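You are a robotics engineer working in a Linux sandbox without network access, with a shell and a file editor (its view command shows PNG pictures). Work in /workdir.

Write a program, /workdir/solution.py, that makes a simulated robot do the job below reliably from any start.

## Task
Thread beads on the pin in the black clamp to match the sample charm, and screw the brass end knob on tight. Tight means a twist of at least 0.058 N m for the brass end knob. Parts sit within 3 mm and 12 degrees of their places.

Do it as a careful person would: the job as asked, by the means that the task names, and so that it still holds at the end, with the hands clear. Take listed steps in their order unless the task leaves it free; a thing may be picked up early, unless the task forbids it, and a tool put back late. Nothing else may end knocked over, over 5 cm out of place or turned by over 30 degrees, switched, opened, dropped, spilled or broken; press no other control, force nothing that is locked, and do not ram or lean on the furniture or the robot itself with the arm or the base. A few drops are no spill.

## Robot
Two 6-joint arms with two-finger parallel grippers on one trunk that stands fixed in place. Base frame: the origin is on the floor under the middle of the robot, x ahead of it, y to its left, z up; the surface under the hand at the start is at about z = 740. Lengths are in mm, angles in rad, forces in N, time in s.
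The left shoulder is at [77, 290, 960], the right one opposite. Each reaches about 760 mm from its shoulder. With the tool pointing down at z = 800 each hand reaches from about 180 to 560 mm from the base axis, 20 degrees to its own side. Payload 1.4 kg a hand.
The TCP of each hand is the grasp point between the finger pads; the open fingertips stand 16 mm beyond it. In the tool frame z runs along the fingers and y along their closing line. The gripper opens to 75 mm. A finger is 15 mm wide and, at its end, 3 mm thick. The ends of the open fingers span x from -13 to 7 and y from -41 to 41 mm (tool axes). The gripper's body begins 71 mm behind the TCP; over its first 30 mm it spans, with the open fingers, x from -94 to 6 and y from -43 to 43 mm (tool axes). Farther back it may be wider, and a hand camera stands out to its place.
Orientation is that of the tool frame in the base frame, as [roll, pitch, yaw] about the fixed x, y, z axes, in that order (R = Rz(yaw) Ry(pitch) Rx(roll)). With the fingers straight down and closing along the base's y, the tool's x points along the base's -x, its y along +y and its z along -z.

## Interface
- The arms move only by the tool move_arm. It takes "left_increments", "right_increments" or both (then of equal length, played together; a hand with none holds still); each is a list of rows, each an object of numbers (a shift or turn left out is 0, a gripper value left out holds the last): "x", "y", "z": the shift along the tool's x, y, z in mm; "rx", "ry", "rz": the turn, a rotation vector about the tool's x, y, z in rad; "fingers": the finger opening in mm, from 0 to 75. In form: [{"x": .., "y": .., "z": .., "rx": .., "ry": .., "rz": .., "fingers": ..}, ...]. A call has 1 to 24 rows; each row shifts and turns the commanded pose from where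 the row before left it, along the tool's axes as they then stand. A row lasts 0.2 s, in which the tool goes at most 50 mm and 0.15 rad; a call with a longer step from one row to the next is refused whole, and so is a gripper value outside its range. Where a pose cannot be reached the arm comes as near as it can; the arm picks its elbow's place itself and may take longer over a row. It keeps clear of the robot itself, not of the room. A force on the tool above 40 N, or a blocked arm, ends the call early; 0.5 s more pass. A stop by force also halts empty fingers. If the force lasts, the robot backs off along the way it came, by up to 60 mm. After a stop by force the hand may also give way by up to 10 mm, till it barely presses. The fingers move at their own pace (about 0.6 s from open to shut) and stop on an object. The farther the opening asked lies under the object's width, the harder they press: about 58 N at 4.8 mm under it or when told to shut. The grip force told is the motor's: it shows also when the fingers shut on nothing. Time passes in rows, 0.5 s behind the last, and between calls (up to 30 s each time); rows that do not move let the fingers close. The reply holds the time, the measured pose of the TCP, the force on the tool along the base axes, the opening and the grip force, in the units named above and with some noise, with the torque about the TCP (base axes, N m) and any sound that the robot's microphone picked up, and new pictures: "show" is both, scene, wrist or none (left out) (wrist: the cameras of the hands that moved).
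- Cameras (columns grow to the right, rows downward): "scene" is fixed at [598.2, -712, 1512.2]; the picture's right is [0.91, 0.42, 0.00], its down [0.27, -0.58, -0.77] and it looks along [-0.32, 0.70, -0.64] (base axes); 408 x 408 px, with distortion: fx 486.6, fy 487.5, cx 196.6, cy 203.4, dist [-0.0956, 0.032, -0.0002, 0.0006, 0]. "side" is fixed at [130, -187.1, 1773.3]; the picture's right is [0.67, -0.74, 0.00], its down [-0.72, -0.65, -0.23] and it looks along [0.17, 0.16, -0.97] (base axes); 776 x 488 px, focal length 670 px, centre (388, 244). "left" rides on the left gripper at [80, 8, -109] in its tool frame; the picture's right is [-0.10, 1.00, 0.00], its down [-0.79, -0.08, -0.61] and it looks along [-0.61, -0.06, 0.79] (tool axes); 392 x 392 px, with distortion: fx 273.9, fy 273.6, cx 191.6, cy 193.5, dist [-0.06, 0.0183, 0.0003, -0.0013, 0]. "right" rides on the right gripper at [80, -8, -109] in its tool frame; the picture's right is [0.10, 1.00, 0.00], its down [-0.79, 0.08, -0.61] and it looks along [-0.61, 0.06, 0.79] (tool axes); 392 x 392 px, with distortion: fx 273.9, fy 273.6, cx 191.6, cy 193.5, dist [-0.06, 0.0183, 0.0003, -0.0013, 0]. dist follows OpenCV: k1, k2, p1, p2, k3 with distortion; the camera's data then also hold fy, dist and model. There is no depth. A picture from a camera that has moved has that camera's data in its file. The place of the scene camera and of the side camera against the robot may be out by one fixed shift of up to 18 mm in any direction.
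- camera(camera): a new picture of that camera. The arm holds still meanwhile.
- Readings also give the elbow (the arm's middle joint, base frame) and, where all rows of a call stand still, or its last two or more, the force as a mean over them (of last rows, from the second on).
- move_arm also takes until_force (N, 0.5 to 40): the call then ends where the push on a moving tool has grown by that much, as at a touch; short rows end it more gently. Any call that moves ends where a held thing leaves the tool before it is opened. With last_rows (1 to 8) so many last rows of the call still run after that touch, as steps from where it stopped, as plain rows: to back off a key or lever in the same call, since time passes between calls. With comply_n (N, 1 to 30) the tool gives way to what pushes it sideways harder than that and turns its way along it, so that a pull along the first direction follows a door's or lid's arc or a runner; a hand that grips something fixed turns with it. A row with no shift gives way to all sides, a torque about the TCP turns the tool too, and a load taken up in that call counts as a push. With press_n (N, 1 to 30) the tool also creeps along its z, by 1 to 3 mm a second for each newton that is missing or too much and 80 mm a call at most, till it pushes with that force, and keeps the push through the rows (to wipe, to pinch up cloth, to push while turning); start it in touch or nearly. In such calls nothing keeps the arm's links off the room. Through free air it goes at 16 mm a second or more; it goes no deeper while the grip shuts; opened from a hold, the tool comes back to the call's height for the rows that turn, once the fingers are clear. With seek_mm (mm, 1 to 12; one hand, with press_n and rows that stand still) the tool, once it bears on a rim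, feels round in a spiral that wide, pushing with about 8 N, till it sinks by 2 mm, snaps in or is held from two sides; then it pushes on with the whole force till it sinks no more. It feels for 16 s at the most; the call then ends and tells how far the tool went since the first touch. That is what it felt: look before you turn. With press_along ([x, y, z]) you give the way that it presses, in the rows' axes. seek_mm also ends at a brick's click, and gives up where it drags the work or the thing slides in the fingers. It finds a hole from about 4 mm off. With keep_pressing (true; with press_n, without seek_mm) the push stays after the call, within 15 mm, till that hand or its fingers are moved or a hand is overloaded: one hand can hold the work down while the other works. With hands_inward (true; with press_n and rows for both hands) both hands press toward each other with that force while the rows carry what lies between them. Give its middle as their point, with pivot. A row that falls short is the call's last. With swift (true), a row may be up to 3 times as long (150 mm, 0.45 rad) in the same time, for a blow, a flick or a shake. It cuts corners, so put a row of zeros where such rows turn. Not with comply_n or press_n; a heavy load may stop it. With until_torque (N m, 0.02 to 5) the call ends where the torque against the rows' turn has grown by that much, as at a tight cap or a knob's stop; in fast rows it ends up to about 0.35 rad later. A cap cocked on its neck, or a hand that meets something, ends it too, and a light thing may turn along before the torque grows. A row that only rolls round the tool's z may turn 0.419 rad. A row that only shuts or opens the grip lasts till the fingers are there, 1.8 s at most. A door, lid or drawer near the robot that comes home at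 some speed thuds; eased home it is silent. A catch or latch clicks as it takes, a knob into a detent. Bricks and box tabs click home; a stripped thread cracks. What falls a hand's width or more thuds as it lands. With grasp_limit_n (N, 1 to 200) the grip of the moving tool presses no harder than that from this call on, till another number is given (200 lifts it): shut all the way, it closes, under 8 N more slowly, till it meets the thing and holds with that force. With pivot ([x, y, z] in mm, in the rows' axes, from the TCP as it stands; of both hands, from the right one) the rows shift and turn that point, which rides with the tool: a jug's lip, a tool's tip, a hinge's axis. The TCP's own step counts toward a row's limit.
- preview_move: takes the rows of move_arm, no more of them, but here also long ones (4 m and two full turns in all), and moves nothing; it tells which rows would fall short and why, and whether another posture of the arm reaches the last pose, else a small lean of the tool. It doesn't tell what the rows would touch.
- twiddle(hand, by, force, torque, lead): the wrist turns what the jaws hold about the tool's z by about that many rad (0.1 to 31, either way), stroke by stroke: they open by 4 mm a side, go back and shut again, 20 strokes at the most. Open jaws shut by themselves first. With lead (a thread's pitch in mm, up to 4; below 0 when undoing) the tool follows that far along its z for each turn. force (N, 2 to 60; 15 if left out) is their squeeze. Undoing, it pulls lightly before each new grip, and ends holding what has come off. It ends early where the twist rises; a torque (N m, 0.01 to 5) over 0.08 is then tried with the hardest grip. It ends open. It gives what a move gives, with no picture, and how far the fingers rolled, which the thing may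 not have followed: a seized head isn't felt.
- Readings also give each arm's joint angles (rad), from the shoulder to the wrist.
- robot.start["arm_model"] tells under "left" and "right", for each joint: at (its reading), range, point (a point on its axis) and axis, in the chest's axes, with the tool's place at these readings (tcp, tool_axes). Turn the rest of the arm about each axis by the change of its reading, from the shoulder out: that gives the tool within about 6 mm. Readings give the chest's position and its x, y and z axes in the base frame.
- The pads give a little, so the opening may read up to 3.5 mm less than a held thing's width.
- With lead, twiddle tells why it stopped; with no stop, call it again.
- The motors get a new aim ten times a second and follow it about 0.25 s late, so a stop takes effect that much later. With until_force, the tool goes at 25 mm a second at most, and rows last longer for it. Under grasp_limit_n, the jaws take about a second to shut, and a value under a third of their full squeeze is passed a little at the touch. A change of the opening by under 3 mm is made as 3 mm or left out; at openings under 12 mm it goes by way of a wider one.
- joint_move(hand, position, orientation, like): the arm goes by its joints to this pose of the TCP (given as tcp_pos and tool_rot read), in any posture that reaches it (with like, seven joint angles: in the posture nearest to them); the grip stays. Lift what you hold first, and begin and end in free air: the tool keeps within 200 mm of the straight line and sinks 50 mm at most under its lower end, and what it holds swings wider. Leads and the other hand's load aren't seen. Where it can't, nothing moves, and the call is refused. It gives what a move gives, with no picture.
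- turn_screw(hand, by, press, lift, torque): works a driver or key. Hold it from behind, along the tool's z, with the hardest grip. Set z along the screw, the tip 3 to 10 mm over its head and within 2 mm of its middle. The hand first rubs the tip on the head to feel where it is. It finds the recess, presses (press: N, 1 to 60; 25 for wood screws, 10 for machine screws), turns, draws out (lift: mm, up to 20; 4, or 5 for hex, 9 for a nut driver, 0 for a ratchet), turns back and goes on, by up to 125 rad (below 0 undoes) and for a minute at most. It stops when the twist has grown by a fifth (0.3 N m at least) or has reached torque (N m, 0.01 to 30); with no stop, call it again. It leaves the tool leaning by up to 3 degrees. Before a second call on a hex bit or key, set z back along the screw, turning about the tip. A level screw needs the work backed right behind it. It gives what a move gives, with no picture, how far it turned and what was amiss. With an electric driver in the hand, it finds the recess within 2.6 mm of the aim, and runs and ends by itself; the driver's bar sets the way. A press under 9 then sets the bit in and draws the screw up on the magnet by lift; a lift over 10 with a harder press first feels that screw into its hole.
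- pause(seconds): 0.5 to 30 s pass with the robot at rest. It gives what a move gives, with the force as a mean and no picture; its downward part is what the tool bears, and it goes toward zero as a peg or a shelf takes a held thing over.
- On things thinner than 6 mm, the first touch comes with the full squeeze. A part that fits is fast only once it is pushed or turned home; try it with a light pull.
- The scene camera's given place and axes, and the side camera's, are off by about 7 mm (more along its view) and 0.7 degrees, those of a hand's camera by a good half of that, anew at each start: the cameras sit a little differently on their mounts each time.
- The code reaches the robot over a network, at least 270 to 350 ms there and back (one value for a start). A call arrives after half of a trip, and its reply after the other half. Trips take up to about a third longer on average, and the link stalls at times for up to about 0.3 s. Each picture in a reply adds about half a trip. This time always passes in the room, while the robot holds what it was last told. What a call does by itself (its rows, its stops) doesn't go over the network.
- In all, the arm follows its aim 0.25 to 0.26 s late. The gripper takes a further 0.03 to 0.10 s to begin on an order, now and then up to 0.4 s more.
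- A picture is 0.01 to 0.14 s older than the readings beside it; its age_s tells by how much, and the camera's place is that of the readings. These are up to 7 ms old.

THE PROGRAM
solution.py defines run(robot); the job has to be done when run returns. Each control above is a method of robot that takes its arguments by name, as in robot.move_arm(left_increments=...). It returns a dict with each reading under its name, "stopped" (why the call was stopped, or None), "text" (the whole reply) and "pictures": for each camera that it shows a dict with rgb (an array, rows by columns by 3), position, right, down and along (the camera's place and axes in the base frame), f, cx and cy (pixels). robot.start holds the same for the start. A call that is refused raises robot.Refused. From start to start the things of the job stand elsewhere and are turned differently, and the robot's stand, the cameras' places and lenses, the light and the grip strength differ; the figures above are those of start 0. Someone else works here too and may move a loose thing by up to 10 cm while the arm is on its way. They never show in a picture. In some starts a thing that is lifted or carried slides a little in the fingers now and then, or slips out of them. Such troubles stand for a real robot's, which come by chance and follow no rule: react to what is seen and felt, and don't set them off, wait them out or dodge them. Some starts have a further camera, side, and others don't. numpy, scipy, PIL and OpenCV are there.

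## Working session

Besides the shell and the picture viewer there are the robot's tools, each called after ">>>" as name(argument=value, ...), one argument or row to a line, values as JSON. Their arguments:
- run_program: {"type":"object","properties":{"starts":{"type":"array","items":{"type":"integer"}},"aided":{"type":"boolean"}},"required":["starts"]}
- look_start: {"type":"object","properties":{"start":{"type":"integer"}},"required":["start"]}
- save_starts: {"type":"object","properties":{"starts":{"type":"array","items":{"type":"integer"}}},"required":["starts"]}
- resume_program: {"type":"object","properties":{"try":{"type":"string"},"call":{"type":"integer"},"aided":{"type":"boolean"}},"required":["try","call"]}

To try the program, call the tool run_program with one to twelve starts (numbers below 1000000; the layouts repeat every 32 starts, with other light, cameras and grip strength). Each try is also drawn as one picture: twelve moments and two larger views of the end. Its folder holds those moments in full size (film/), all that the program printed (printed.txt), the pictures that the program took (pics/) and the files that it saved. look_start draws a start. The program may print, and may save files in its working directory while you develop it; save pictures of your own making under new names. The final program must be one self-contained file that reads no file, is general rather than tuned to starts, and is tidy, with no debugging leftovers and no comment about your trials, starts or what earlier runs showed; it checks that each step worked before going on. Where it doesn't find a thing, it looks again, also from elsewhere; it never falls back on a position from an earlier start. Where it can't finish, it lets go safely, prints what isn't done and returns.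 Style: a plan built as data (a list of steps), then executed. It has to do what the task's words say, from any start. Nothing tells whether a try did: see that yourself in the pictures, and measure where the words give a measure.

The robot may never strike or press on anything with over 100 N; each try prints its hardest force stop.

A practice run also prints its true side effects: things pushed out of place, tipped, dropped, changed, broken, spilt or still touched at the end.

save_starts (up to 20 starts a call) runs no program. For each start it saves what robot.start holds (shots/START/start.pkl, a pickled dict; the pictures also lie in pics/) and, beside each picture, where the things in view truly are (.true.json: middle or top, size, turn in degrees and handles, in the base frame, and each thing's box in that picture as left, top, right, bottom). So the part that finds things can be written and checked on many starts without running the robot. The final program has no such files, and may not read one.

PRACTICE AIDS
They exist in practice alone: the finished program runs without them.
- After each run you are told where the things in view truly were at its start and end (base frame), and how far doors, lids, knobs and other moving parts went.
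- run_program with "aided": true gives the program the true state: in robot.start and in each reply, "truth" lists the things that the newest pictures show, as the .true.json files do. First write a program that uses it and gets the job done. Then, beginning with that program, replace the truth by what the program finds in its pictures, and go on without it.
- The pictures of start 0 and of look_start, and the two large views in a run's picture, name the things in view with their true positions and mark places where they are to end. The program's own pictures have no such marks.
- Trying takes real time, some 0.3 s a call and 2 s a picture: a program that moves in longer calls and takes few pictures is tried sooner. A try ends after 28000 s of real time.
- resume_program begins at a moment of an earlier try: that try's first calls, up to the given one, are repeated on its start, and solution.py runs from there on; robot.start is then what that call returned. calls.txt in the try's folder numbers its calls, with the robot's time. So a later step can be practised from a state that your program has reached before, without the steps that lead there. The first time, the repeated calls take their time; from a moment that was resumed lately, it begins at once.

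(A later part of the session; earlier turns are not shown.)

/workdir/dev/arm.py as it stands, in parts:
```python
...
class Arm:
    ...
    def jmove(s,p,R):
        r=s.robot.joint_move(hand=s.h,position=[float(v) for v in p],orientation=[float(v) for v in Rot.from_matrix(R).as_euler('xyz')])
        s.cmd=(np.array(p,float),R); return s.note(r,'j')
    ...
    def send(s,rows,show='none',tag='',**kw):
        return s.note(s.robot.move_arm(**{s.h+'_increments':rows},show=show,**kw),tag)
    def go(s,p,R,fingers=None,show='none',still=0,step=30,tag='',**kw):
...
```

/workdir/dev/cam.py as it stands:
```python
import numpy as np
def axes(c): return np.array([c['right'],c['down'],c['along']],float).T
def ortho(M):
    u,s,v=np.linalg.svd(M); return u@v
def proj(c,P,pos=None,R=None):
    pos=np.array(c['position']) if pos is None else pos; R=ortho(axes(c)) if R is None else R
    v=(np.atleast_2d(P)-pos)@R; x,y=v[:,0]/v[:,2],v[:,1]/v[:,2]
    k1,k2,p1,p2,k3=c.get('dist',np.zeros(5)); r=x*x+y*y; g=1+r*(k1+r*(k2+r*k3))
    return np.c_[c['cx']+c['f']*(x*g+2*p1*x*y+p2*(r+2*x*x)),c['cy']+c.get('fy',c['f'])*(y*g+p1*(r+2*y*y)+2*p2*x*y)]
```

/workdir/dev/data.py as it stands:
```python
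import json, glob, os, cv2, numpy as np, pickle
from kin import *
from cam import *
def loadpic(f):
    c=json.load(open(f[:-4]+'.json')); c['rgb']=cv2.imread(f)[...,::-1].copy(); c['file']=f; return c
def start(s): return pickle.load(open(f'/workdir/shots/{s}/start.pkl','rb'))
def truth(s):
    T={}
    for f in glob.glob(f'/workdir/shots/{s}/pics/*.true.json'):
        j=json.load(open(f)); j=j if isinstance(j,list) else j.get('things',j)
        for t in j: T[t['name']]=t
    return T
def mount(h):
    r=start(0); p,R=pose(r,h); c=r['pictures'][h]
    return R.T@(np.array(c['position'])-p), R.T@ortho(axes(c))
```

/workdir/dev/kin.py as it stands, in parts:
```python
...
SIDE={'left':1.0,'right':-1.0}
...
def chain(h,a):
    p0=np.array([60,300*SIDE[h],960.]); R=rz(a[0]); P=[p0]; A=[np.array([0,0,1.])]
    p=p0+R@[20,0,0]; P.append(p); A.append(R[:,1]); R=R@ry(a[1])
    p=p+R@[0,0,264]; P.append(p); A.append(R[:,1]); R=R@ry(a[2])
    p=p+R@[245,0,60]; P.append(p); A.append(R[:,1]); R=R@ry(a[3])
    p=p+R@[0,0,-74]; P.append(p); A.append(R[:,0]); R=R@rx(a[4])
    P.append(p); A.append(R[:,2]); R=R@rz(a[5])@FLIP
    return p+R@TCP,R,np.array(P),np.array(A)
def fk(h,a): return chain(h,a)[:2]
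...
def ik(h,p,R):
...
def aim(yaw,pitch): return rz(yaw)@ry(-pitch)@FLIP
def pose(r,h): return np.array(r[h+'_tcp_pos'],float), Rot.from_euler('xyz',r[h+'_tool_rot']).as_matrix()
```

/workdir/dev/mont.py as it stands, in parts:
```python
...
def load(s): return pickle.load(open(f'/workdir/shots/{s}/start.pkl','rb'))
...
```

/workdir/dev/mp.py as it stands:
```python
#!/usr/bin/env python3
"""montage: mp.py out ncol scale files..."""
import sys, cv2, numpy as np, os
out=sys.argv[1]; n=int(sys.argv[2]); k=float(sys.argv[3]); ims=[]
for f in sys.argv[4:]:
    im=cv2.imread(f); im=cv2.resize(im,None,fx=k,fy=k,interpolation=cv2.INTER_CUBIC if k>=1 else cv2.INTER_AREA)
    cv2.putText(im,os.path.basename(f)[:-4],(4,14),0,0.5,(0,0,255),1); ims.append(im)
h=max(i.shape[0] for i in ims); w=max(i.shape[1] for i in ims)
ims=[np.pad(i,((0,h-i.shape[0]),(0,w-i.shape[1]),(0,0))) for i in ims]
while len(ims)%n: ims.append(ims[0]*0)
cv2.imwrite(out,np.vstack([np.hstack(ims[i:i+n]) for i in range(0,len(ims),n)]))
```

View /workdir/dev/m.png

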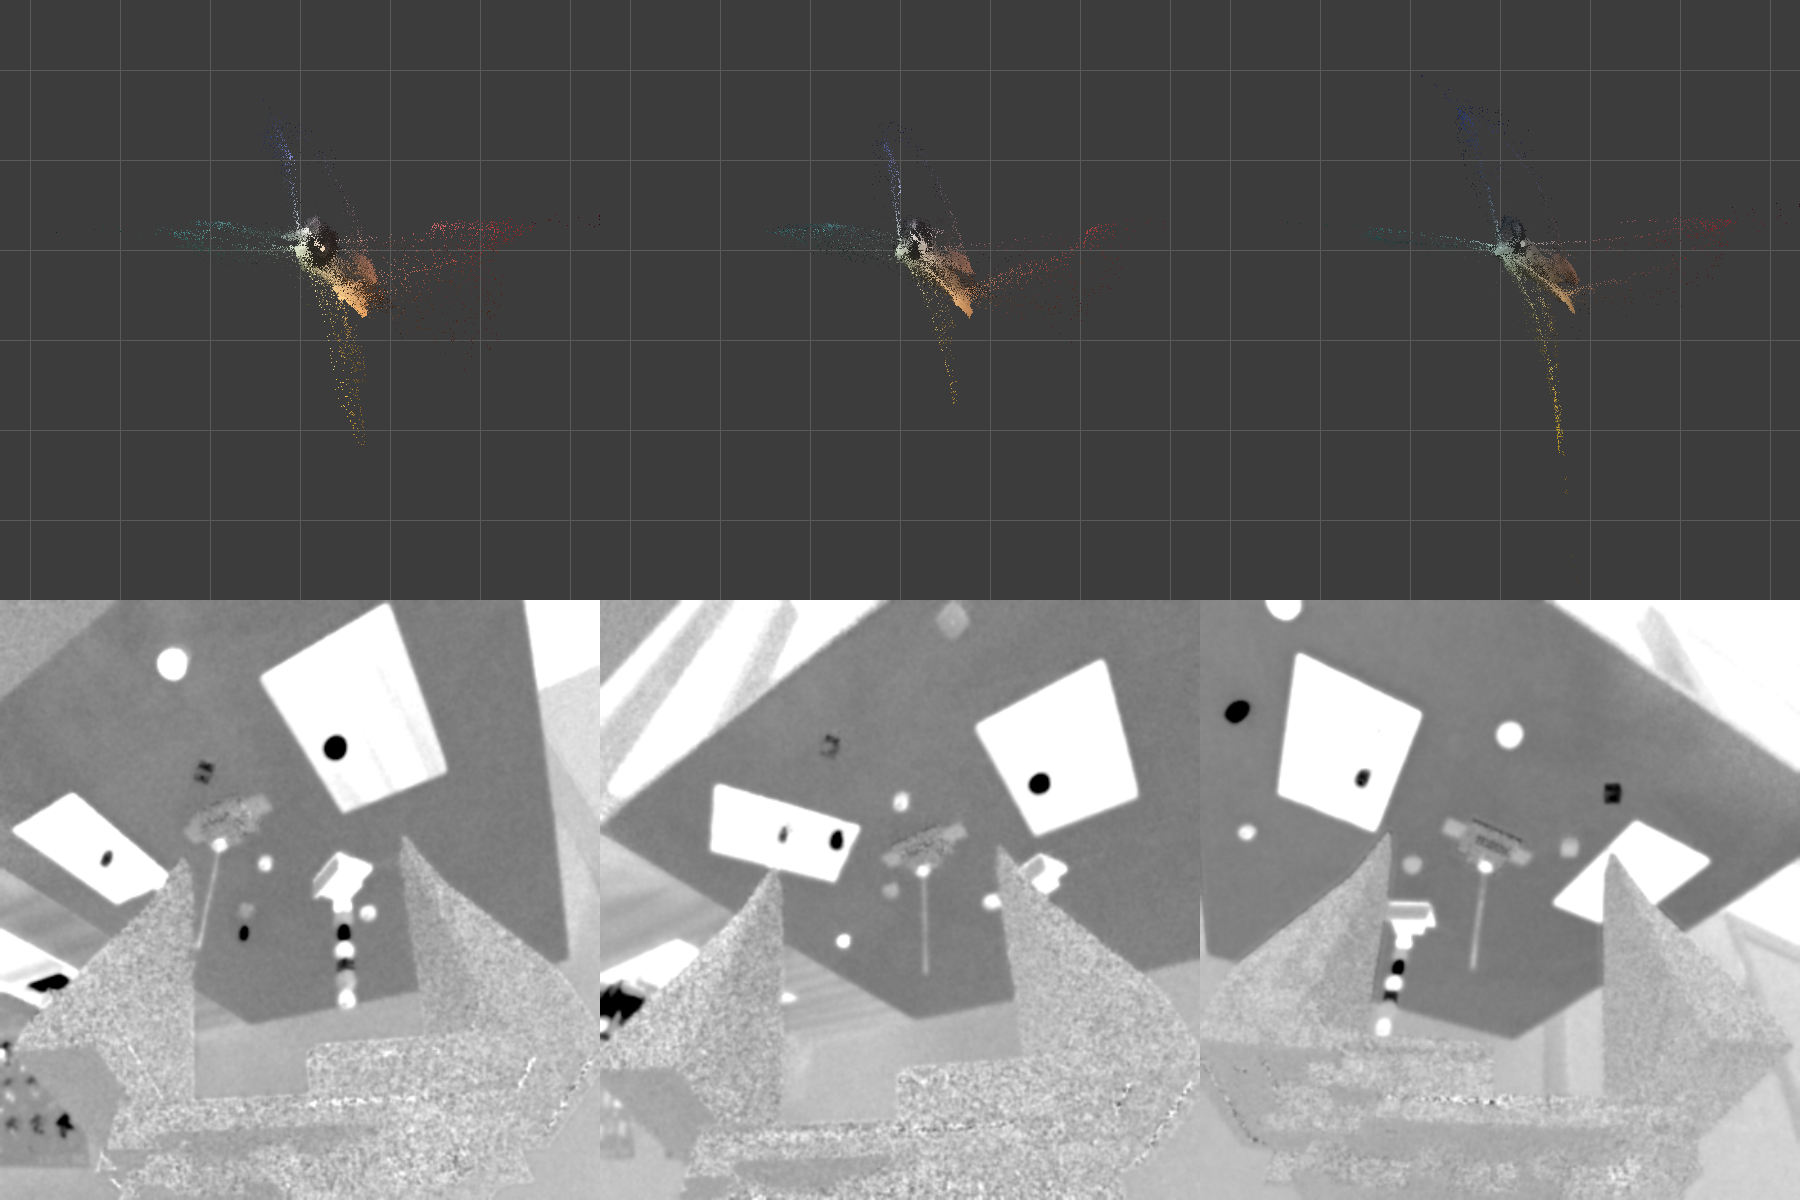

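```bash
cd /workdir/dev; cat > cal1.py <<'E'
from data import *
from scipy.optimize import least_squares
import sys
np.set_printoptions(precision=2,suppress=True,linewidth=200)
def mountR(h): return Rot.from_euler('ZYX',[90+5.6*SIDE[h],0,-37.7],degrees=True).as_matrix()
def mountP(h): return np.array([80,8*SIDE[h],-109.])
def chroma(im):
    L=np.log(cv2.GaussianBlur(im.astype(np.float32),(0,0),0.7)+4)
    u=L[...,0]-L[...,1]; v=L[...,2]-L[...,1]
    m=(im[...,1]>70)&(u<-0.01)&(u>-0.35)&(abs(v)<0.35)
    return u-np.median(u[m]),v-np.median(v[m])
def blobs(im):
    u,v=chroma(im); br=im.max(2)>35; out=[]
    for name,m in dict(red=(u>0.58)&(v>-0.2),teal=(u<-0.22)&(v<0.3),blue=(v>0.3)&(u<0.1),yellow=(v<-0.5)&(u<0.4)).items():
        m=cv2.morphologyEx((m&br).astype(np.uint8),cv2.MORPH_OPEN,np.ones((2,2),np.uint8),anchor=(0,0)) if 0 else (m&br).astype(np.uint8)
        cs,_=cv2.findContours(m,cv2.RETR_EXTERNAL,cv2.CHAIN_APPROX_NONE)
        for c in cs:
            h=cv2.convexHull(c); M=cv2.moments(h)
            if M['m00']<25 or cv2.contourArea(c)<0.85*M['m00']: continue
            x,y,w,hh=cv2.boundingRect(c)
            if x<3 or y<3 or x+w>389 or y+hh>389: continue
            if (im[y-3:y+hh+3,x-3:x+w+3].max(2)<50).mean()>0.12: continue
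            out.append((name,np.array([M['m10'],M['m01']])/M['m00'],M['m00']))
    return out
def collect(run,s,h):
    T=truth(s); B=[(n.split()[0],n,np.array(t['centre'])) for n,t in T.items() if n.endswith('bead') and 'cream' not in n]
    obs=[]
    for f in sorted(glob.glob(f'{run}/pics/*_{h}.png'))[1:]:
        c=loadpic(f); Rc=ortho(axes(c)); R=Rc@mountR(h).T; p=np.array(c['position'])-R@mountP(h); a=ik(h,p,R)
        bl=blobs(c['rgb']); px=proj(c,np.array([b[2] for b in B]))
        pairs=[(i,j,d[1]-px[i]) for i,b in enumerate(B) for j,d in enumerate(bl) if d[0]==b[0] and np.linalg.norm(d[1]-px[i])<45]
        best=[]
        for _,_,e in pairs:
            g=[q for q in pairs if np.linalg.norm(q[2]-e)<9]
            if len(g)>len(best): best=g
        if len(best)>=3: obs.append(dict(c=c,a=a,names=[B[i][1] for i,_,_ in best],P=np.array([B[i][2] for i,_,_ in best]),px=np.array([bl[j][1] for _,j,_ in best])))
    return obs
def grav(h,a):
    p,R,P,A=chain(h,a)
    masses=[((P[1]+P[2])/2,1.0,1),((P[2]+P[3])/2,0.8,2),(P[4],0.7,3),(p+R@[-44,0,-100],0.9,5)]
    return np.array([sum(m*np.cross(x-P[j],[0,0,-9.81e-3])@A[j] for x,m,k in masses if k>=j) for j in range(6)])
def campose(h,a,x,g):
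    p,R=fk(h,a+x[:6]+x[12:18]*g); return p+R@(mountP(h)+x[6:9]*100)+x[18:21]*100,R@mountR(h)@Rot.from_rotvec(x[9:12]).as_matrix()
if __name__=='__main__':
  ALL={}
  for s in (0,1,3,5):
    for h in SIDE:
        obs=collect(f'../runs/011_start{s}',s,h); ALL[s,h]=obs
        for o in obs: o['g']=grav(h,o['a'])
        def res(x,w):
            return np.concatenate([(proj(o['c'],o['P'],*campose(h,o['a'],x,o['g']))-o['px']).ravel() for o in obs]+[x*w])
        print('==',s,h,len(obs),sum(len(o['P']) for o in obs))
        for nm,w in (('mount',np.r_[[1e4]*6,[1]*6,[1e4]*9]),('joint',np.r_[[5]*6,[10]*3,[50]*3,[1e4]*9]),('sag',np.r_[[5]*6,[10]*3,[50]*3,[10]*6,[1e4]*3]),('base',np.r_[[5]*6,[10]*3,[50]*3,[10]*6,[5]*3])):
            r=least_squares(res,np.zeros(21),args=(w,),loss='soft_l1',f_scale=1.); e=np.abs(r.fun[:-21]); x=r.x
            print(nm,'med %.2f p90 %.2f'%(np.median(e),np.percentile(e,90)),np.degrees(x[:6]),x[6:9]*100,np.degrees(x[9:12]),np.degrees(x[12:18]),x[18:]*100)
        fl=[]
        for o in obs:
            if len(o['P'])<5: continue
            p,R=campose(h,o['a'],x,o['g'])
            q=least_squares(lambda y:(proj(o['c'],o['P'],p,R@Rot.from_rotvec(y).as_matrix())-o['px']).ravel(),np.zeros(3)); fl+=list(abs(q.fun)); o['rot']=np.degrees(q.x)
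        print('  with free rotation med %.2f'%np.median(fl),'rot sd',np.std([o['rot'] for o in obs if 'rot' in o],axis=0))
  pickle.dump(ALL,open('cal1.pkl','wb'))
E
timeout 550 python cal1.py
```

```text
== 0 left 32 149
mount med 0.80 p90 2.22 [ 0.01  0.    0.   -0.    0.58  0.  ] [ 1.45 -3.88 -4.86] [-0.18  1.74 -1.28] [ 0.   -0.    0.05  0.    0.   -0.  ] [ 0.  0. -0.]
joint med 0.65 p90 1.70 [ 0.29  0.2   1.8  -1.54  0.61  1.93] [  2.43  -0.67 -10.32] [-0.54  0.38  0.3 ] [ 0.   -0.01  0.    0.    0.   -0.  ] [ 0.  0. -0.]
sag med 0.55 p90 1.68 [ 0.2   0.41 -0.94  0.29  0.65  1.98] [ 4.15  0.16 -1.18] [-0.89  0.33  0.23] [-0.   -0.01  0.16  0.53  1.8   0.  ] [ 0.  0. -0.]
base med 0.55 p90 1.38 [-0.17 -1.01  0.34  0.57  0.58  2.39] [ 3.87 -2.19 -8.85] [-0.67  0.43  0.39] [-0.    0.04  0.02  0.19  0.63  0.  ] [  5.76   0.99 -10.55]
  with free rotation med 0.28 rot sd [0.12 0.14 0.19]
== 0 right 26 119
mount med 1.29 p90 3.68 [ 0.01  0.   -0.   -0.    0.4   0.  ] [14.13 -6.13 13.21] [-2.34  1.85 -1.52] [ 0.    0.03 -0.33  0.    0.    0.  ] [-0.  0. -0.]
joint med 0.70 p90 2.00 [ 0.27  0.73  0.51 -2.83  1.43  2.61] [ 6.43  0.36 -4.76] [-1.24 -0.65 -0.55] [ 0.  0. -0. -0.  0. -0.] [-0. -0. -0.]
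sag med 0.56 p90 1.68 [ 0.04 -1.18  2.4  -2.66  1.64  2.64] [3.97 1.93 0.78] [-0.98 -0.69 -0.65] [ 0.    0.09 -0.24  0.46  2.27 -0.  ] [-0. -0. -0.]
base med 0.52 p90 1.73 [-0.05 -0.3  -2.65 -1.75  1.56  2.67] [ 1.56  2.37 -6.03] [-0.81 -0.72 -0.69] [-0.    0.05  0.45 -0.69  0.36  0.  ] [-4.29 -1.39 -9.64]
  with free rotation med 0.24 rot sd [0.14 0.21 0.22]
== 1 left 41 184
mount med 1.13 p90 2.93 [ 0.    0.   -0.   -0.    0.01 -0.  ] [10.15  3.16  8.88] [-0.95 -0.26  2.1 ] [ 0.   -0.03 -0.26  0.    0.   -0.  ] [ 0.  0. -0.]
joint med 0.74 p90 1.89 [-0.28 -1.    2.36 -3.43  0.39 -1.48] [ 6.05 -2.84 -3.52] [-0.42  0.8   0.77] [-0.    0.01 -0.    0.    0.   -0.  ] [-0. -0. -0.]
sag med 0.67 p90 1.79 [-0.41 -2.61  7.43 -3.47  0.48 -1.36] [ 3.67 -2.9   1.46] [-0.26  0.78  0.74] [-0.    0.08 -0.9   1.42  1.69  0.  ] [-0. -0. -0.]
base med 0.56 p90 1.70 [-0.06 -1.02  1.83 -2.52  0.7  -1.72] [ 2.49 -0.25 -4.12] [-0.29  0.69  0.55] [-0.    0.03 -0.15  0.14  0.45  0.  ] [-6.47 -2.74 -6.7 ]
  with free rotation med 0.25 rot sd [0.12 0.23 0.12]
== 1 right 5 16
mount med 3.20 p90 13.20 [-0.  0.  0.  0. -0.  0.] [ -23.06 -115.1    50.9 ] [ 2.06 11.84  1.57] [-0.    0.    0.02  0.   -0.   -0.  ] [-0. -0. -0.]
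joint med 0.39 p90 1.58 [-0.81  2.56  0.54  1.54 -1.87  3.74] [  0.33  -6.41 -12.21] [-0.51  0.51  0.56] [ 0. -0.  0.  0.  0.  0.] [ 0.  0. -0.]
sag med 0.32 p90 1.46 [-0.14  3.65  4.71  2.83 -1.41  3.17] [-1.88 -9.72 -0.37] [-0.53 -0.1   0.14] [ 0.   -0.23 -1.18  2.87  1.54  0.  ] [ 0. -0. -0.]
base med 0.31 p90 1.25 [ 0.99  3.14  3.84  3.67 -1.39  2.2 ] [-1.05 -6.08  0.38] [-0.39 -0.09  0.09] [ 0.   -0.24 -1.08  2.59 -0.16 -0.  ] [ 9.83 -9.08 -3.45]
  with free rotation med nan rot sd nan
== 3 left 38 178
mount med 0.87 p90 2.34 [-0.    0.   -0.   -0.   -0.01  0.  ] [14.46 -1.07  5.32] [-1.3   0.53  0.26] [ 0.    0.02 -0.17  0.    0.    0.  ] [-0. -0. -0.]
joint med 0.75 p90 1.77 [ 0.23  0.19  1.05 -2.03 -0.51 -0.16] [ 7.73 -0.04 -4.28] [-0.53  0.41  0.33] [-0.  0. -0.  0.  0. -0.] [-0.  0. -0.]
sag med 0.63 p90 1.69 [ 0.2  -1.12  3.55 -1.25 -0.56 -0.25] [6.91 0.98 5.05] [-0.72  0.3   0.21] [ 0.    0.06 -0.56  1.26  2.54  0.  ] [-0. -0. -0.]
base med 0.58 p90 1.66 [ 0.3  -0.28 -0.   -0.6  -0.47 -0.31] [ 4.77  1.24 -1.75] [-0.54  0.34  0.22] [ 0.    0.02 -0.09  0.32  0.9   0.  ] [-3.98 -0.01 -8.  ]
  with free rotation med 0.25 rot sd [0.08 0.24 0.1 ]
== 3 right 25 95
mount med 1.22 p90 2.72 [-0. -0. -0. -0. -0. -0.] [2.92 8.02 4.88] [-0.37 -1.19 -1.67] [ 0.   -0.   -0.35  0.    0.    0.  ] [ 0. -0. -0.]
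joint med 0.76 p90 1.87 [ 0.8   1.   -0.12 -2.32 -1.06 -0.06] [ 4.78  0.09 -6.37] [-1.07 -0.26 -0.21] [ 0.  0. -0. -0.  0. -0.] [-0. -0. -0.]
sag med 0.54 p90 1.76 [ 0.66 -1.17 -0.66 -1.52 -0.86 -0.01] [2.06 1.48 1.31] [-0.7  -0.32 -0.31] [-0.    0.09  0.13  0.15  3.56  0.  ] [-0.  0. -0.]
base med 0.54 p90 1.62 [ 0.23 -0.47 -3.19 -1.72 -1.09  0.38] [ 0.08 -0.24 -5.78] [-0.53 -0.32 -0.24] [-0.    0.08  0.57 -0.68  1.89 -0.  ] [-6.1   3.52 -4.12]
  with free rotation med 0.10 rot sd [0.01 0.2  0.01]
== 5 left 40 171
mount med 1.22 p90 2.90 [ 0.01  0.    0.    0.    1.01 -0.  ] [-13.58   2.76 -16.02] [ 1.03  1.05 -1.02] [-0.    0.    0.59  0.   -0.   -0.  ] [0. 0. 0.]
joint med 0.86 p90 2.10 [ 0.57  3.53 -1.31  2.97  1.22  0.84] [ -4.96   3.49 -12.53] [ 0.03  0.07 -0.09] [-0.  -0.1  0.   0.  -0.   0. ] [ 0. -0. -0.]
sag med 0.69 p90 2.03 [  0.48   4.14 -12.01   5.55   1.27   0.87] [-2.75  4.38 -1.3 ] [-0.35  0.03 -0.14] [-0.   -0.14  1.57 -0.78  1.76 -0.  ] [ 0. -0. -0.]
base med 0.55 p90 1.51 [ 0.04 -0.45 -2.7   4.62  0.99  1.31] [ 1.13  1.05 -0.9 ] [-0.38  0.17  0.08] [-0.    0.04  0.46  0.43  2.41 -0.  ] [16.54 -1.25 -4.49]
  with free rotation med 0.23 rot sd [0.09 0.19 0.14]
== 5 right 28 119
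mount med 0.88 p90 2.25 [ 0. -0. -0. -0. -0. -0.] [15.4   1.75 -4.46] [-0.66 -0.5  -1.37] [-0.    0.   -0.18 -0.    0.    0.  ] [ 0.  0. -0.]
joint med 0.70 p90 1.82 [ 0.6   0.5   0.62 -2.01 -0.46  0.41] [ 14.57  -0.92 -13.05] [-0.8  -0.56 -0.4 ] [ 0.  0. -0. -0.  0. -0.] [-0. -0. -0.]
sag med 0.62 p90 1.64 [ 0.49 -1.62  0.36 -1.16 -0.33  0.44] [11.83  0.27 -5.08] [-0.42 -0.6  -0.48] [ 0.    0.09  0.05  0.3   3.33 -0.  ] [-0. -0. -0.]
base med 0.60 p90 1.54 [ 0.32 -0.33 -2.76 -0.99 -0.38  0.55] [ 9.16  0.69 -7.7 ] [-0.3  -0.59 -0.49] [-0.    0.04  0.45 -0.15  2.08  0.  ] [-5.74 -2.45 -2.53]
  with free rotation med 0.25 rot sd [0.16 0.13 0.14]
numpy/_core/fromnumeric.py:3860: RuntimeWarning: Mean of empty slice.
  return _methods._mean(a, axis=axis, dtype=dtype,
numpy/_core/_methods.py:144: RuntimeWarning: invalid value encountered in scalar divide
  ret = ret.dtype.type(ret / rcount)
numpy/_core/_methods.py:222: RuntimeWarning: Degrees of freedom <= 0 for slice
  ret = _var(a, axis=axis, dtype=dtype, out=out, ddof=ddof,
numpy/_core/_methods.py:180: RuntimeWarning: invalid value encountered in divide
  arrmean = um.true_divide(arrmean, div, out=arrmean,
numpy/_core/_methods.py:214: RuntimeWarning: invalid value encountered in scalar divide
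  ret = ret.dtype.type(ret / rcount)
```

```bash
cd /workdir/dev; cat > cal2.py <<'E'
from cal1 import *
from scipy.sparse import lil_matrix
ALL=pickle.load(open('cal1.pkl','rb')); del ALL[1,'right']
# direction of last move
for (s,h),obs in ALL.items():
    fs=sorted(glob.glob(f'../runs/011_start{s}/pics/*_{h}.png')); A={}
    for f in fs:
        c=json.load(open(f[:-4]+'.json')); R=ortho(axes(c))@mountR(h).T; A[f]=ik(h,np.array(c['position'])-R@mountP(h),R)
    for o in obs:
        i=fs.index(o['c']['file']); d=o['a']-A[fs[i-1]]
        o['dir']=np.clip(d/np.radians(1.5),-1,1)
        o['n']=i
    for o in obs:   # the pairs that come from both sides
        k=(o['n']-1)%7
        if k==5: o['dir']=-np.ones(6)
        if k==6: o['dir']=np.ones(6)
keys=list(ALL)
def model(h,o,loc,sh):
    p,R=fk(h,o['a']+loc[:6]+sh[:6]*o['g']+sh[6:12]*o['dir']+sh[15:21]*np.tanh(o['g']/0.1))
    return p+R@(mountP(h)+loc[6:9]*100)+sh[12:15]*100+loc[12:15]*100,R@mountR(h)@Rot.from_rotvec(loc[9:12]).as_matrix()
# linearise
def lin(X):
    rows=[];rs=[]
    for k,key in enumerate(keys):
        for o in ALL[key]:
            x=np.r_[X[21+15*k:36+15*k],X[:21]]
            f=lambda x:(proj(o['c'],o['P'],*model(key[1],o,x[:15],x[15:]))-o['px']).ravel()
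            r=f(x); J=np.array([(f(x+1e-5*e)-r)/1e-5 for e in np.eye(36)]).T
            F=np.zeros((len(r),len(X))); F[:,:21]=J[:,15:]; F[:,21+15*k:36+15*k]=J[:,:15]; rows.append(F); rs.append(r)
    return np.vstack(rows),np.concatenate(rs)
X=np.zeros(21+15*len(keys))
def solve(J,r,X,sd):
    d=np.zeros(len(X)); w=np.ones(len(r))
    for i in range(15):
        d=np.linalg.solve(J.T@(J*w[:,None])/0.25+np.diag(1/sd**2),-J.T@(w*r)/0.25-X/sd**2); e=r+J@d; w=1/(1+(e/0.8)**2)
    return X+d,e
D=np.radians(1); Z=1e-7
def sds(sag=D,bl=D,base=.1,gs=D,lb=Z): return np.r_[[sag]*6,[bl]*6,[base]*3,[gs]*6,np.tile(np.r_[[2*D]*6,[.04]*3,[.5*D]*3,[lb]*3],len(keys))]
for it in range(2):
    J,r=lin(X); X,e=solve(J,r,X,sds())
J,r=lin(X)
for nm,sd in dict(none=sds(Z,Z,Z,Z),sag=sds(D,Z,Z,Z),sagbl=sds(D,D,Z,Z),base=sds(D,D,.1,Z),gs=sds(),localbase=sds(lb=.1),lbonly=sds(Z,Z,Z,Z,.1),lbsag=sds(D,Z,Z,Z,.1)).items():
    Y,e=solve(J,r,X,sd); print(nm,'med %.3f p90 %.2f'%(np.median(abs(e)),np.percentile(abs(e),90)),'sag',np.degrees(Y[:6]),'bl',np.degrees(Y[6:12]),'base',Y[12:15]*100,'gs',np.degrees(Y[15:21]))
    if nm in('gs','localbase'):
      for k,key in enumerate(keys):
        x=Y[21+15*k:36+15*k]; print('   ',key,np.degrees(x[:6]),x[6:9]*100,np.degrees(x[9:12]),x[12:]*100)
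print(np.array([o['g'] for o in ALL[keys[0]]]).mean(0),np.array([o['g'] for o in ALL[keys[0]]]).std(0))
E
timeout 550 python cal2.py
```

```text
none med 0.733 p90 1.99 sag [0. 0. 0. 0. 0. 0.] bl [-0. -0. -0. -0. -0. -0.] base [-0. -0. -0.] gs [0. 0. 0. 0. 0. 0.]
sag med 0.688 p90 1.91 sag [0.   0.05 0.03 0.48 2.52 0.  ] bl [-0. -0. -0. -0. -0. -0.] base [-0. -0. -0.] gs [ 0. -0. -0.  0.  0.  0.]
sagbl med 0.443 p90 1.28 sag [ 0.    0.05 -0.22  0.68  1.04  0.  ] bl [-0.14 -0.04 -0.03 -0.04 -0.15 -0.09] base [-0. -0. -0.] gs [ 0. -0.  0.  0.  0.  0.]
base med 0.422 p90 1.22 sag [ 0.    0.03 -0.06  0.19 -0.21  0.  ] bl [-0.14 -0.04 -0.03 -0.04 -0.15 -0.1 ] base [-2.32 -1.1  -6.67] gs [ 0.  0. -0.  0.  0.  0.]
gs med 0.423 p90 1.25 sag [ 0.    0.04 -0.08  0.06 -0.32  0.  ] bl [-0.14 -0.04 -0.03 -0.04 -0.15 -0.1 ] base [-2.13 -1.05 -5.69] gs [ 0.   -0.03 -0.03  0.09  0.03  0.  ]
    (0, 'left') [ 0.29  0.47 -0.58  0.82  0.84  1.85] [ 4.01  1.14 -4.54] [-0.83  0.34  0.08] [ 0.  0. -0.]
    (0, 'right') [-0.22 -0.25  0.23 -2.05  1.81  2.81] [ 4.61  1.11 -1.89] [-0.86 -0.63 -0.77] [-0. -0.  0.]
    (1, 'left') [-0.37 -1.36  1.31 -2.01  0.67 -1.3 ] [ 4.95 -1.55  0.03] [-0.38  0.74  0.76] [-0. -0.  0.]
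    (3, 'left') [ 0.14 -0.42  0.56 -1.04 -0.34 -0.17] [ 6.18  2.1  -1.85] [-0.55  0.32  0.19] [-0.  0. -0.]
    (3, 'right') [ 0.65  0.19 -0.58 -1.5  -0.92  0.03] [ 2.55  0.94 -4.42] [-0.67 -0.38 -0.34] [-0. -0.  0.]
    (5, 'left') [ 0.73  1.5  -0.95  3.23  1.34  0.51] [-8.    4.9  -9.87] [ 0.49 -0.08 -0.33] [ 0. -0.  0.]
    (5, 'right') [ 0.34 -0.26 -0.11 -0.97 -0.31  0.56] [12.66 -1.1  -9.93] [-0.4  -0.52 -0.44] [-0.  0. -0.]
localbase med 0.335 p90 0.90 sag [0.   0.04 0.08 0.06 0.13 0.  ] bl [-0.14 -0.05 -0.04 -0.03 -0.15 -0.1 ] base [-1.3  -0.01 -3.88] gs [ 0.   -0.26 -0.24  0.06 -0.01  0.  ]
    (0, 'left') [-0.27 -0.45  0.23  0.41  0.69  2.37] [ 5.29 -2.05 -5.52] [-0.79  0.52  0.32] [ 6.82  1.27 -2.43]
    (0, 'right') [-0.5   0.04 -0.1  -2.61  1.69  3.04] [ 1.9  -0.31 -0.34] [-0.73 -0.53 -0.64] [-6.4  -0.49  1.18]
    (1, 'left') [-0.24 -0.79  0.52 -2.27  0.87 -1.45] [3.06 0.25 1.27] [-0.26  0.62  0.59] [-5.43 -2.08  1.16]
    (3, 'left') [ 0.13 -0.08 -0.54 -0.79 -0.34 -0.13] [ 4.9   1.46 -0.75] [-0.46  0.34  0.22] [-2.79  0.44 -1.78]
    (3, 'right') [ 0.28  0.58 -0.56 -2.47 -1.18  0.36] [ 0.17 -0.77 -3.81] [-0.55 -0.28 -0.21] [-7.61  1.05  3.09]
    (5, 'left') [-0.07 -0.37  0.11  4.1   1.06  1.32] [ 2.29  1.19 -7.07] [-0.38  0.19  0.01] [19.15 -0.9  -5.14]
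    (5, 'right') [ 0.09  0.   -0.63 -1.24 -0.45  0.77] [10.81 -2.15 -9.33] [-0.26 -0.49 -0.37] [-5.03  0.72  0.05]
lbonly med 0.556 p90 1.63 sag [0. 0. 0. 0. 0. 0.] bl [-0. -0. -0. -0. -0. -0.] base [-0. -0. -0.] gs [ 0.  0. -0.  0.  0.  0.]
lbsag med 0.555 p90 1.60 sag [0.   0.03 0.15 0.28 1.79 0.  ] bl [-0. -0. -0. -0. -0. -0.] base [-0. -0. -0.] gs [ 0. -0. -0.  0.  0.  0.]
[ 0.    5.42  5.14  0.22  0.06 -0.  ] [0.   1.34 0.18 0.19 0.08 0.  ]
```

```bash
cd /workdir; cat >> dev/arm.py <<'E'
def watchdog(seconds):
    import signal, os, threading
    def kill():
        print('WATCHDOG',flush=True); os._exit(3)
    def soft(*a): raise TimeoutError('watchdog')
    try: signal.signal(signal.SIGALRM,soft); signal.alarm(int(seconds))
    except ValueError: print('no alarm')
    t=threading.Timer(seconds+30,kill); t.daemon=True; t.start()
E
cat > solution.py <<'E'
import sys; sys.path.insert(0,'/workdir/dev')
from arm import *
def big(A,p,R,**k):
    rows=A.rows(p,R,step=40)
    for i in range(0,len(rows),20): r=A.send(rows[i:i+20]+[{}]*2,**k)
    return r
def run(robot):
    watchdog(300)
    LOG=[]
    L,Rr=Arm(robot,'left',LOG),Arm(robot,'right',LOG)
    try:
        for A in (L,Rr): A.jmove(*fk(A.h,np.radians([10*SIDE[A.h],-15,15,-15,0,0])))
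        big(Rr,[330,-170,1030],aim(1.2,np.radians(50)))
        for yaw,f in ((0,75),(0,20),(-0.8,20),(-1.5,75),(0.7,20)):
            big(L,[330,70,990],aim(yaw,np.radians(20))); L.send([{'fingers':f}])
            LOG.append(('view','right',None,robot.camera(camera='right'),L.r))
        big(L,[330,40,1000],aim(0,np.radians(30))); L.send([{'fingers':0}])
        big(Rr,[345,-70,1020],aim(1.4,np.radians(50)))
        LOG.append(('view','right',None,robot.camera(camera='right'),L.r))
        big(Rr,[300,-300,1030],aim(0,0))
        for y in (250,100):
            big(L,[250,y,1000],aim(-0.5,np.radians(-25)),show='wrist'); L.send([{'fingers':75}],show='wrist')
        big(L,[300,100,1000],aim(0,0))
        for y in (200,0):
          for z in (760,):
            for x in (200,230,260,280,300):
                save=L.cmd; rows=L.rows([x,y,960],aim(0,0),step=150,turn=0.5)+L.rows([x,y,z],aim(0,0),step=20); L.cmd=save
                r=robot.preview_move(left_increments=rows); print(x,y,len(rows),r['text'][:500] if isinstance(r,dict) else r)
        print(r.keys())
    finally: pickle.dump(LOG,open('log.pkl','wb'))
E
cat > dev/mock.py <<'E'
"""dry run of a trial program against a robot that only follows its commands"""
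import sys, importlib.util, os, pickle
sys.path.insert(0,'/workdir/dev')
from kin import *
class Mock:
    class Refused(Exception): pass
    def __init__(s,n):
        s.start=pickle.load(open(f'/workdir/shots/{n}/start.pkl','rb')); s.p={h:pose(s.start,h) for h in SIDE}; s.n=0
        import data; s.start['truth']=list(data.truth(n).values())
    def rep(s):
        s.n+=1; r=dict(s.start); r['stopped']=None
        for h in SIDE: r[h+'_tcp_pos']=list(s.p[h][0]); r[h+'_tool_rot']=list(Rot.from_matrix(s.p[h][1]).as_euler('xyz')); r[h+'_mean force']=[0,0,0]
        return r
    def joint_move(s,hand,position,orientation): s.p[hand]=(np.array(position),Rot.from_euler('xyz',orientation).as_matrix()); return s.rep()
    def move_arm(s,**k):
        for h in SIDE:
            rows=k.get(h+'_increments')
            if rows is None: continue
            assert 1<=len(rows)<=24
            for w in rows:
                p,R=s.p[h]; d=np.array([w.get(c,0) for c in 'xyz']); v=np.array([w.get(c,0) for c in ('rx','ry','rz')])
                assert np.linalg.norm(d)<=50 and np.linalg.norm(v)<=0.15,(d,v)
                s.p[h]=(p+R@d,R@Rot.from_rotvec(v).as_matrix())
        return s.rep()
    def camera(s,**k): return s.rep()
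    def pause(s,**k): return s.rep()
    def preview_move(s,**k): return s.rep()
if __name__=='__main__':
    sp=importlib.util.spec_from_file_location('sol','/workdir/solution.py'); m=importlib.util.module_from_spec(sp); sp.loader.exec_module(m)
    os.makedirs('/tmp/mock',exist_ok=True); os.chdir('/tmp/mock')
    for n in sys.argv[1:]:
        r=Mock(int(n)); m.run(r); print('mock',n,'calls',r.n)
E
timeout 60 python dev/mock.py 0 2>&1 | tail -4 | cut -c1-200
```

```text
  File "/workdir/dev/arm.py", line 16, in rows
    assert margin(s.h,a1)>0,('unreachable',p,a1)
           ^^^^^^^^^^^^^^^^
AssertionError: ('unreachable', array([ 250.,  250., 1000.]), array([-0.34,  0.24,  0.06,  0.12,  0.07, -0.14]))
```

```bash
cd /workdir; sed -i 's/big(L,\[250,y,1000\],aim(-0.5,np.radians(-25))/big(L,[240,y,970],aim(-0.5,np.radians(-12))/' solution.py; timeout 60 python dev/mock.py 0 2>&1 | tail -4 | cut -c1-200
```

```text
right_grasp_force: 0.2
right_joint angle
dict_keys(['stopped', 'text', 't', 'left_tcp_pos', 'left_tool_rot', 'left_force', 'left_wrist_torque', 'left_width', 'left_grasp_force', 'left_joint angles', 'left_elbow', 'right_tcp_pos', 'right_tool
mock 0 calls 38
```

>>> run_program(
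  starts=[3],
  aided=true,
)

```text
start 3: the program ran to its end; ended at 53 s after 38 calls; force stops 0; side effects: none; picture: runs/012_start3/film.png
truly, at the start (base frame, mm): red round bead middle [327.0, -259.0, 749.0], turned -148.0 degrees; cream cube bead middle [419.0, 44.0, 748.0], turned 28.0 degrees; teal barrel bead middle [430.0, -285.0, 751.0], turned -140.0 degrees; yellow round bead middle [339.0, -72.0, 749.0], turned -178.0 degrees; blue cube bead middle [343.0, 40.0, 748.0], turned -146.0 degrees; cream round bead middle [532.0, -92.0, 749.0], turned -48.0 degrees; brass end knob middle [583.0, -273.0, 748.0], turned 19.0 degrees; blue barrel bead middle [435.0, -171.0, 759.0], turned -90.0 degrees; dark bead board middle [435.0, -195.0, 747.0], turned -90.0 degrees; red cube bead middle [387.0, 111.0, 756.0], turned -90.0 degrees; pale bead board middle [435.0, 135.0, 747.0], turned -90.0 degrees; teal round bead middle [435.0, 111.0, 757.0], turned -90.0 degrees; charm pin middle [465.0, -30.0, 826.0], turned -90.0 degrees; bearing cap middle [495.0, -492.0, 754.0], turned -90.0 degrees; bearing cap middle [495.0, -537.0, 754.0], turned -90.0 degrees; sample charm middle [630.0, -62.0, 825.0], turned -59.0 degrees
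truly, at the end (base frame, mm): red round bead middle [327.0, -259.0, 749.0], turned -148.0 degrees; cream cube bead middle [419.0, 44.0, 748.0], turned 28.0 degrees; teal barrel bead middle [430.0, -285.0, 751.0], turned -140.0 degrees; yellow round bead middle [339.0, -72.0, 749.0], turned -178.0 degrees; blue cube bead middle [343.0, 40.0, 748.0], turned -146.0 degrees; cream round bead middle [532.0, -92.0, 749.0], turned -48.0 degrees; brass end knob middle [583.0, -273.0, 748.0], turned 19.0 degrees; red cube bead middle [387.0, 111.0, 756.0], turned -90.0 degrees; teal round bead middle [435.0, 111.0, 757.0], turned -90.0 degrees; pale bead board middle [435.0, 135.0, 747.0], turned -90.0 degrees; charm pin middle [465.0, -30.0, 826.0], turned -90.0 degrees; blue barrel bead middle [435.0, -171.0, 759.0], turned -90.0 degrees; dark bead board middle [435.0, -195.0, 747.0], turned -90.0 degrees; bearing cap middle [495.0, -492.0, 754.0], turned -90.0 degrees; bearing cap middle [495.0, -537.0, 754.0], turned -90.0 degrees; sample charm middle [630.0, -62.0, 825.0], turned -59.0 degrees
200 200 11 every row is in reach
230 200 11 every row is in reach
260 200 11 every row is in reach
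280 200 11 every row is in reach
300 200 11 every row is in reach
200 0 11 every row is in reach
230 0 11 every row is in reach
260 0 11 every row is in reach
280 0 11 every row is in reach
300 0 11 every row is in reach
dict_keys(['stopped', 'text', 'every row is in reach', 'truth', 'pictures'])
```

```bash
cd /workdir; cat runs/012_start3/printed.txt | cut -c1-400; python dev/mp.py dev/m.png 3 1.5 $(ls runs/012_start3/pics/*_right.png | tail -n +2) $(ls runs/012_start3/pics/*_left.png | tail -n 3)
```

```text
200 200 11 every row is in reach
230 200 11 every row is in reach
260 200 11 every row is in reach
280 200 11 every row is in reach
300 200 11 every row is in reach
200 0 11 every row is in reach
230 0 11 every row is in reach
260 0 11 every row is in reach
280 0 11 every row is in reach
300 0 11 every row is in reach
dict_keys(['stopped', 'text', 'every row is in reach', 'truth', 'pictures'])
```

View /workdir/dev/m.png

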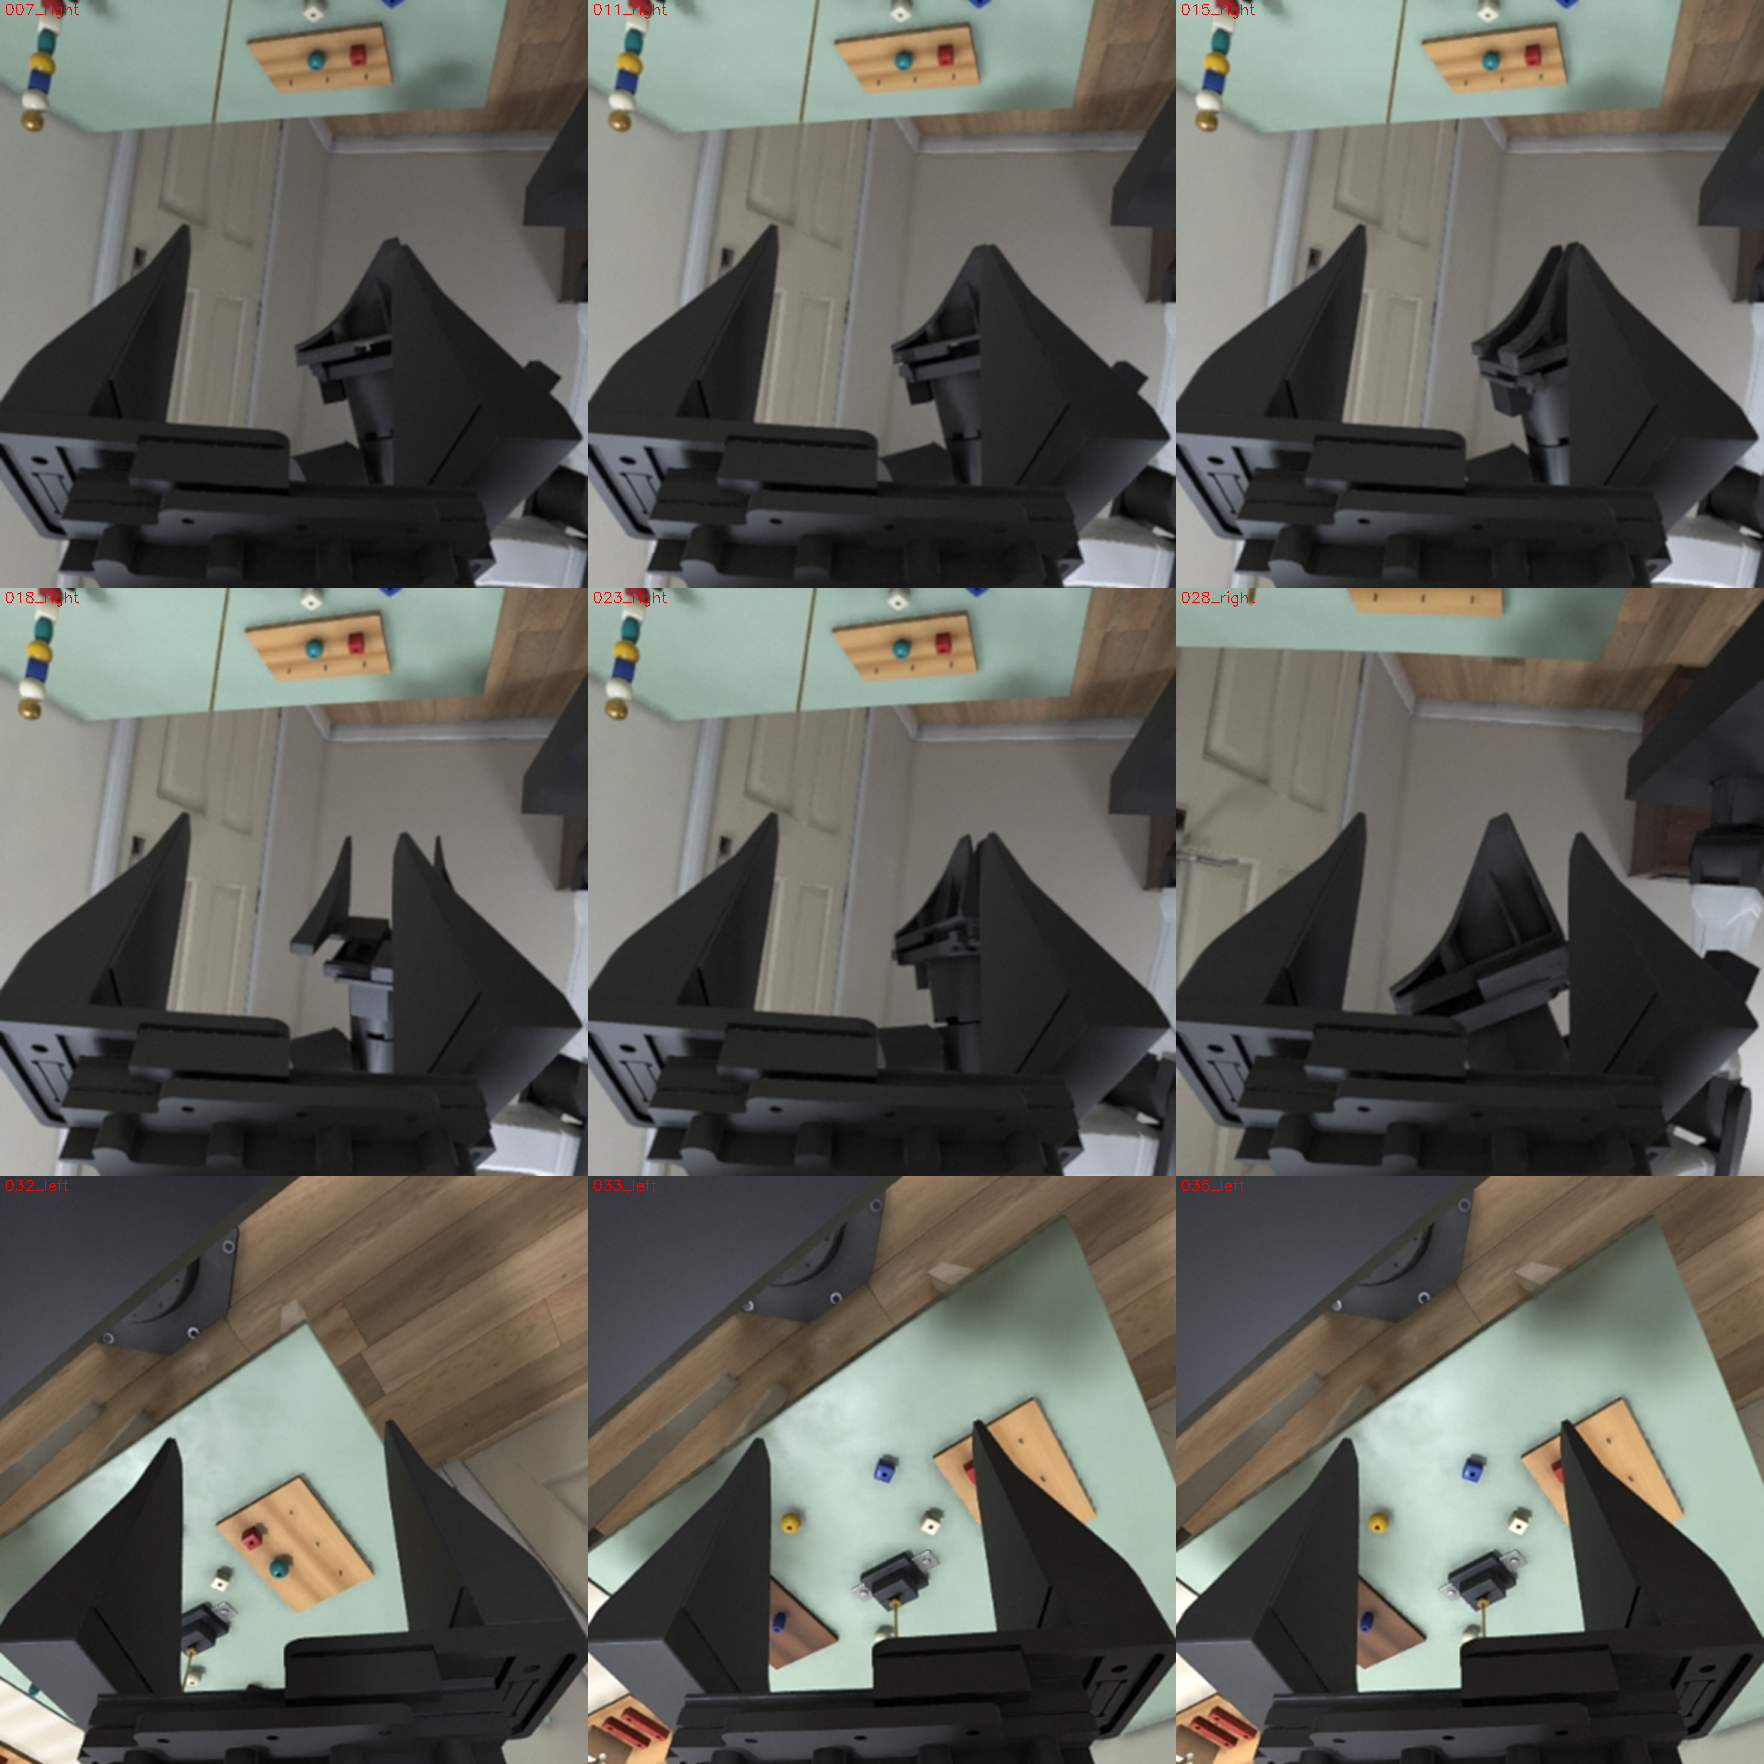

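```bash
cd /workdir/dev; cat > t8.py <<'E'
from data import *
L=[l for l in pickle.load(open('../runs/012_start3/log.pkl','rb')) if l[0]=='view']
out=[]
for i,plane in ((5,'xz'),(1,'xz'),(3,'yz')):
    _,_,_,r,_=L[i]; p,R=pose(r,'left'); c=r['pictures']['right']
    a,z=np.meshgrid(np.arange(-120,120,.4),np.arange(-220,40,.4))
    T=np.c_[a.ravel(),0*a.ravel(),z.ravel()] if plane=='xz' else np.c_[0*a.ravel()-5,a.ravel(),z.ravel()]
    px=proj(c,p+T@R.T).reshape(*a.shape,2).astype(np.float32)
    im=cv2.remap(c['rgb'],px[...,0],px[...,1],cv2.INTER_CUBIC); im=(255*(im/255)**0.55).astype(np.uint8)
    for g in range(-120,120,20): cv2.line(im,(int((g+120)/.4),0),(int((g+120)/.4),999),(255,0,0) if g==0 else (255,255,0),1)
    for g in range(-220,40,20): cv2.line(im,(0,int((g+220)/.4)),(999,int((g+220)/.4)),(255,0,0) if g==0 else (255,255,0),1)
    out.append(im)
cv2.imwrite('m.png',np.hstack(out)[...,::-1])
# beam edge: two views
for f in ('032_left','033_left'):
    c=loadpic(f'../runs/012_start3/pics/{f}.png'); print(c['position'])
    for uv in (((0,137),(157,0)) if f[2]=='2' else ((0,147),(171,0))):
        d=ortho(axes(c))@np.r_[cv2.undistortPoints(np.array([[uv]],float),np.array([[c['f'],0,c['cx']],[0,c['fy'],c['cy']],[0,0,1]]),np.array(c['dist']))[0,0],1]
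        print([ (np.array(c['position'])+d*(z-c['position'][2])/d[2]).round() for z in (850,890,910)])
E
python t8.py
```

```text
Traceback (most recent call last):
  File "/workdir/dev/t8.py", line 5, in <module>
    _,_,_,r,_=L[i]; p,R=pose(r,'left'); c=r['pictures']['right']
                        ~~~~^^^^^^^^^^
  File "/workdir/dev/kin.py", line 38, in pose
    def pose(r,h): return np.array(r[h+'_tcp_pos'],float), Rot.from_euler('xyz',r[h+'_tool_rot']).as_matrix()
                                   ~^^^^^^^^^^^^^^
KeyError: 'left_tcp_pos'
```

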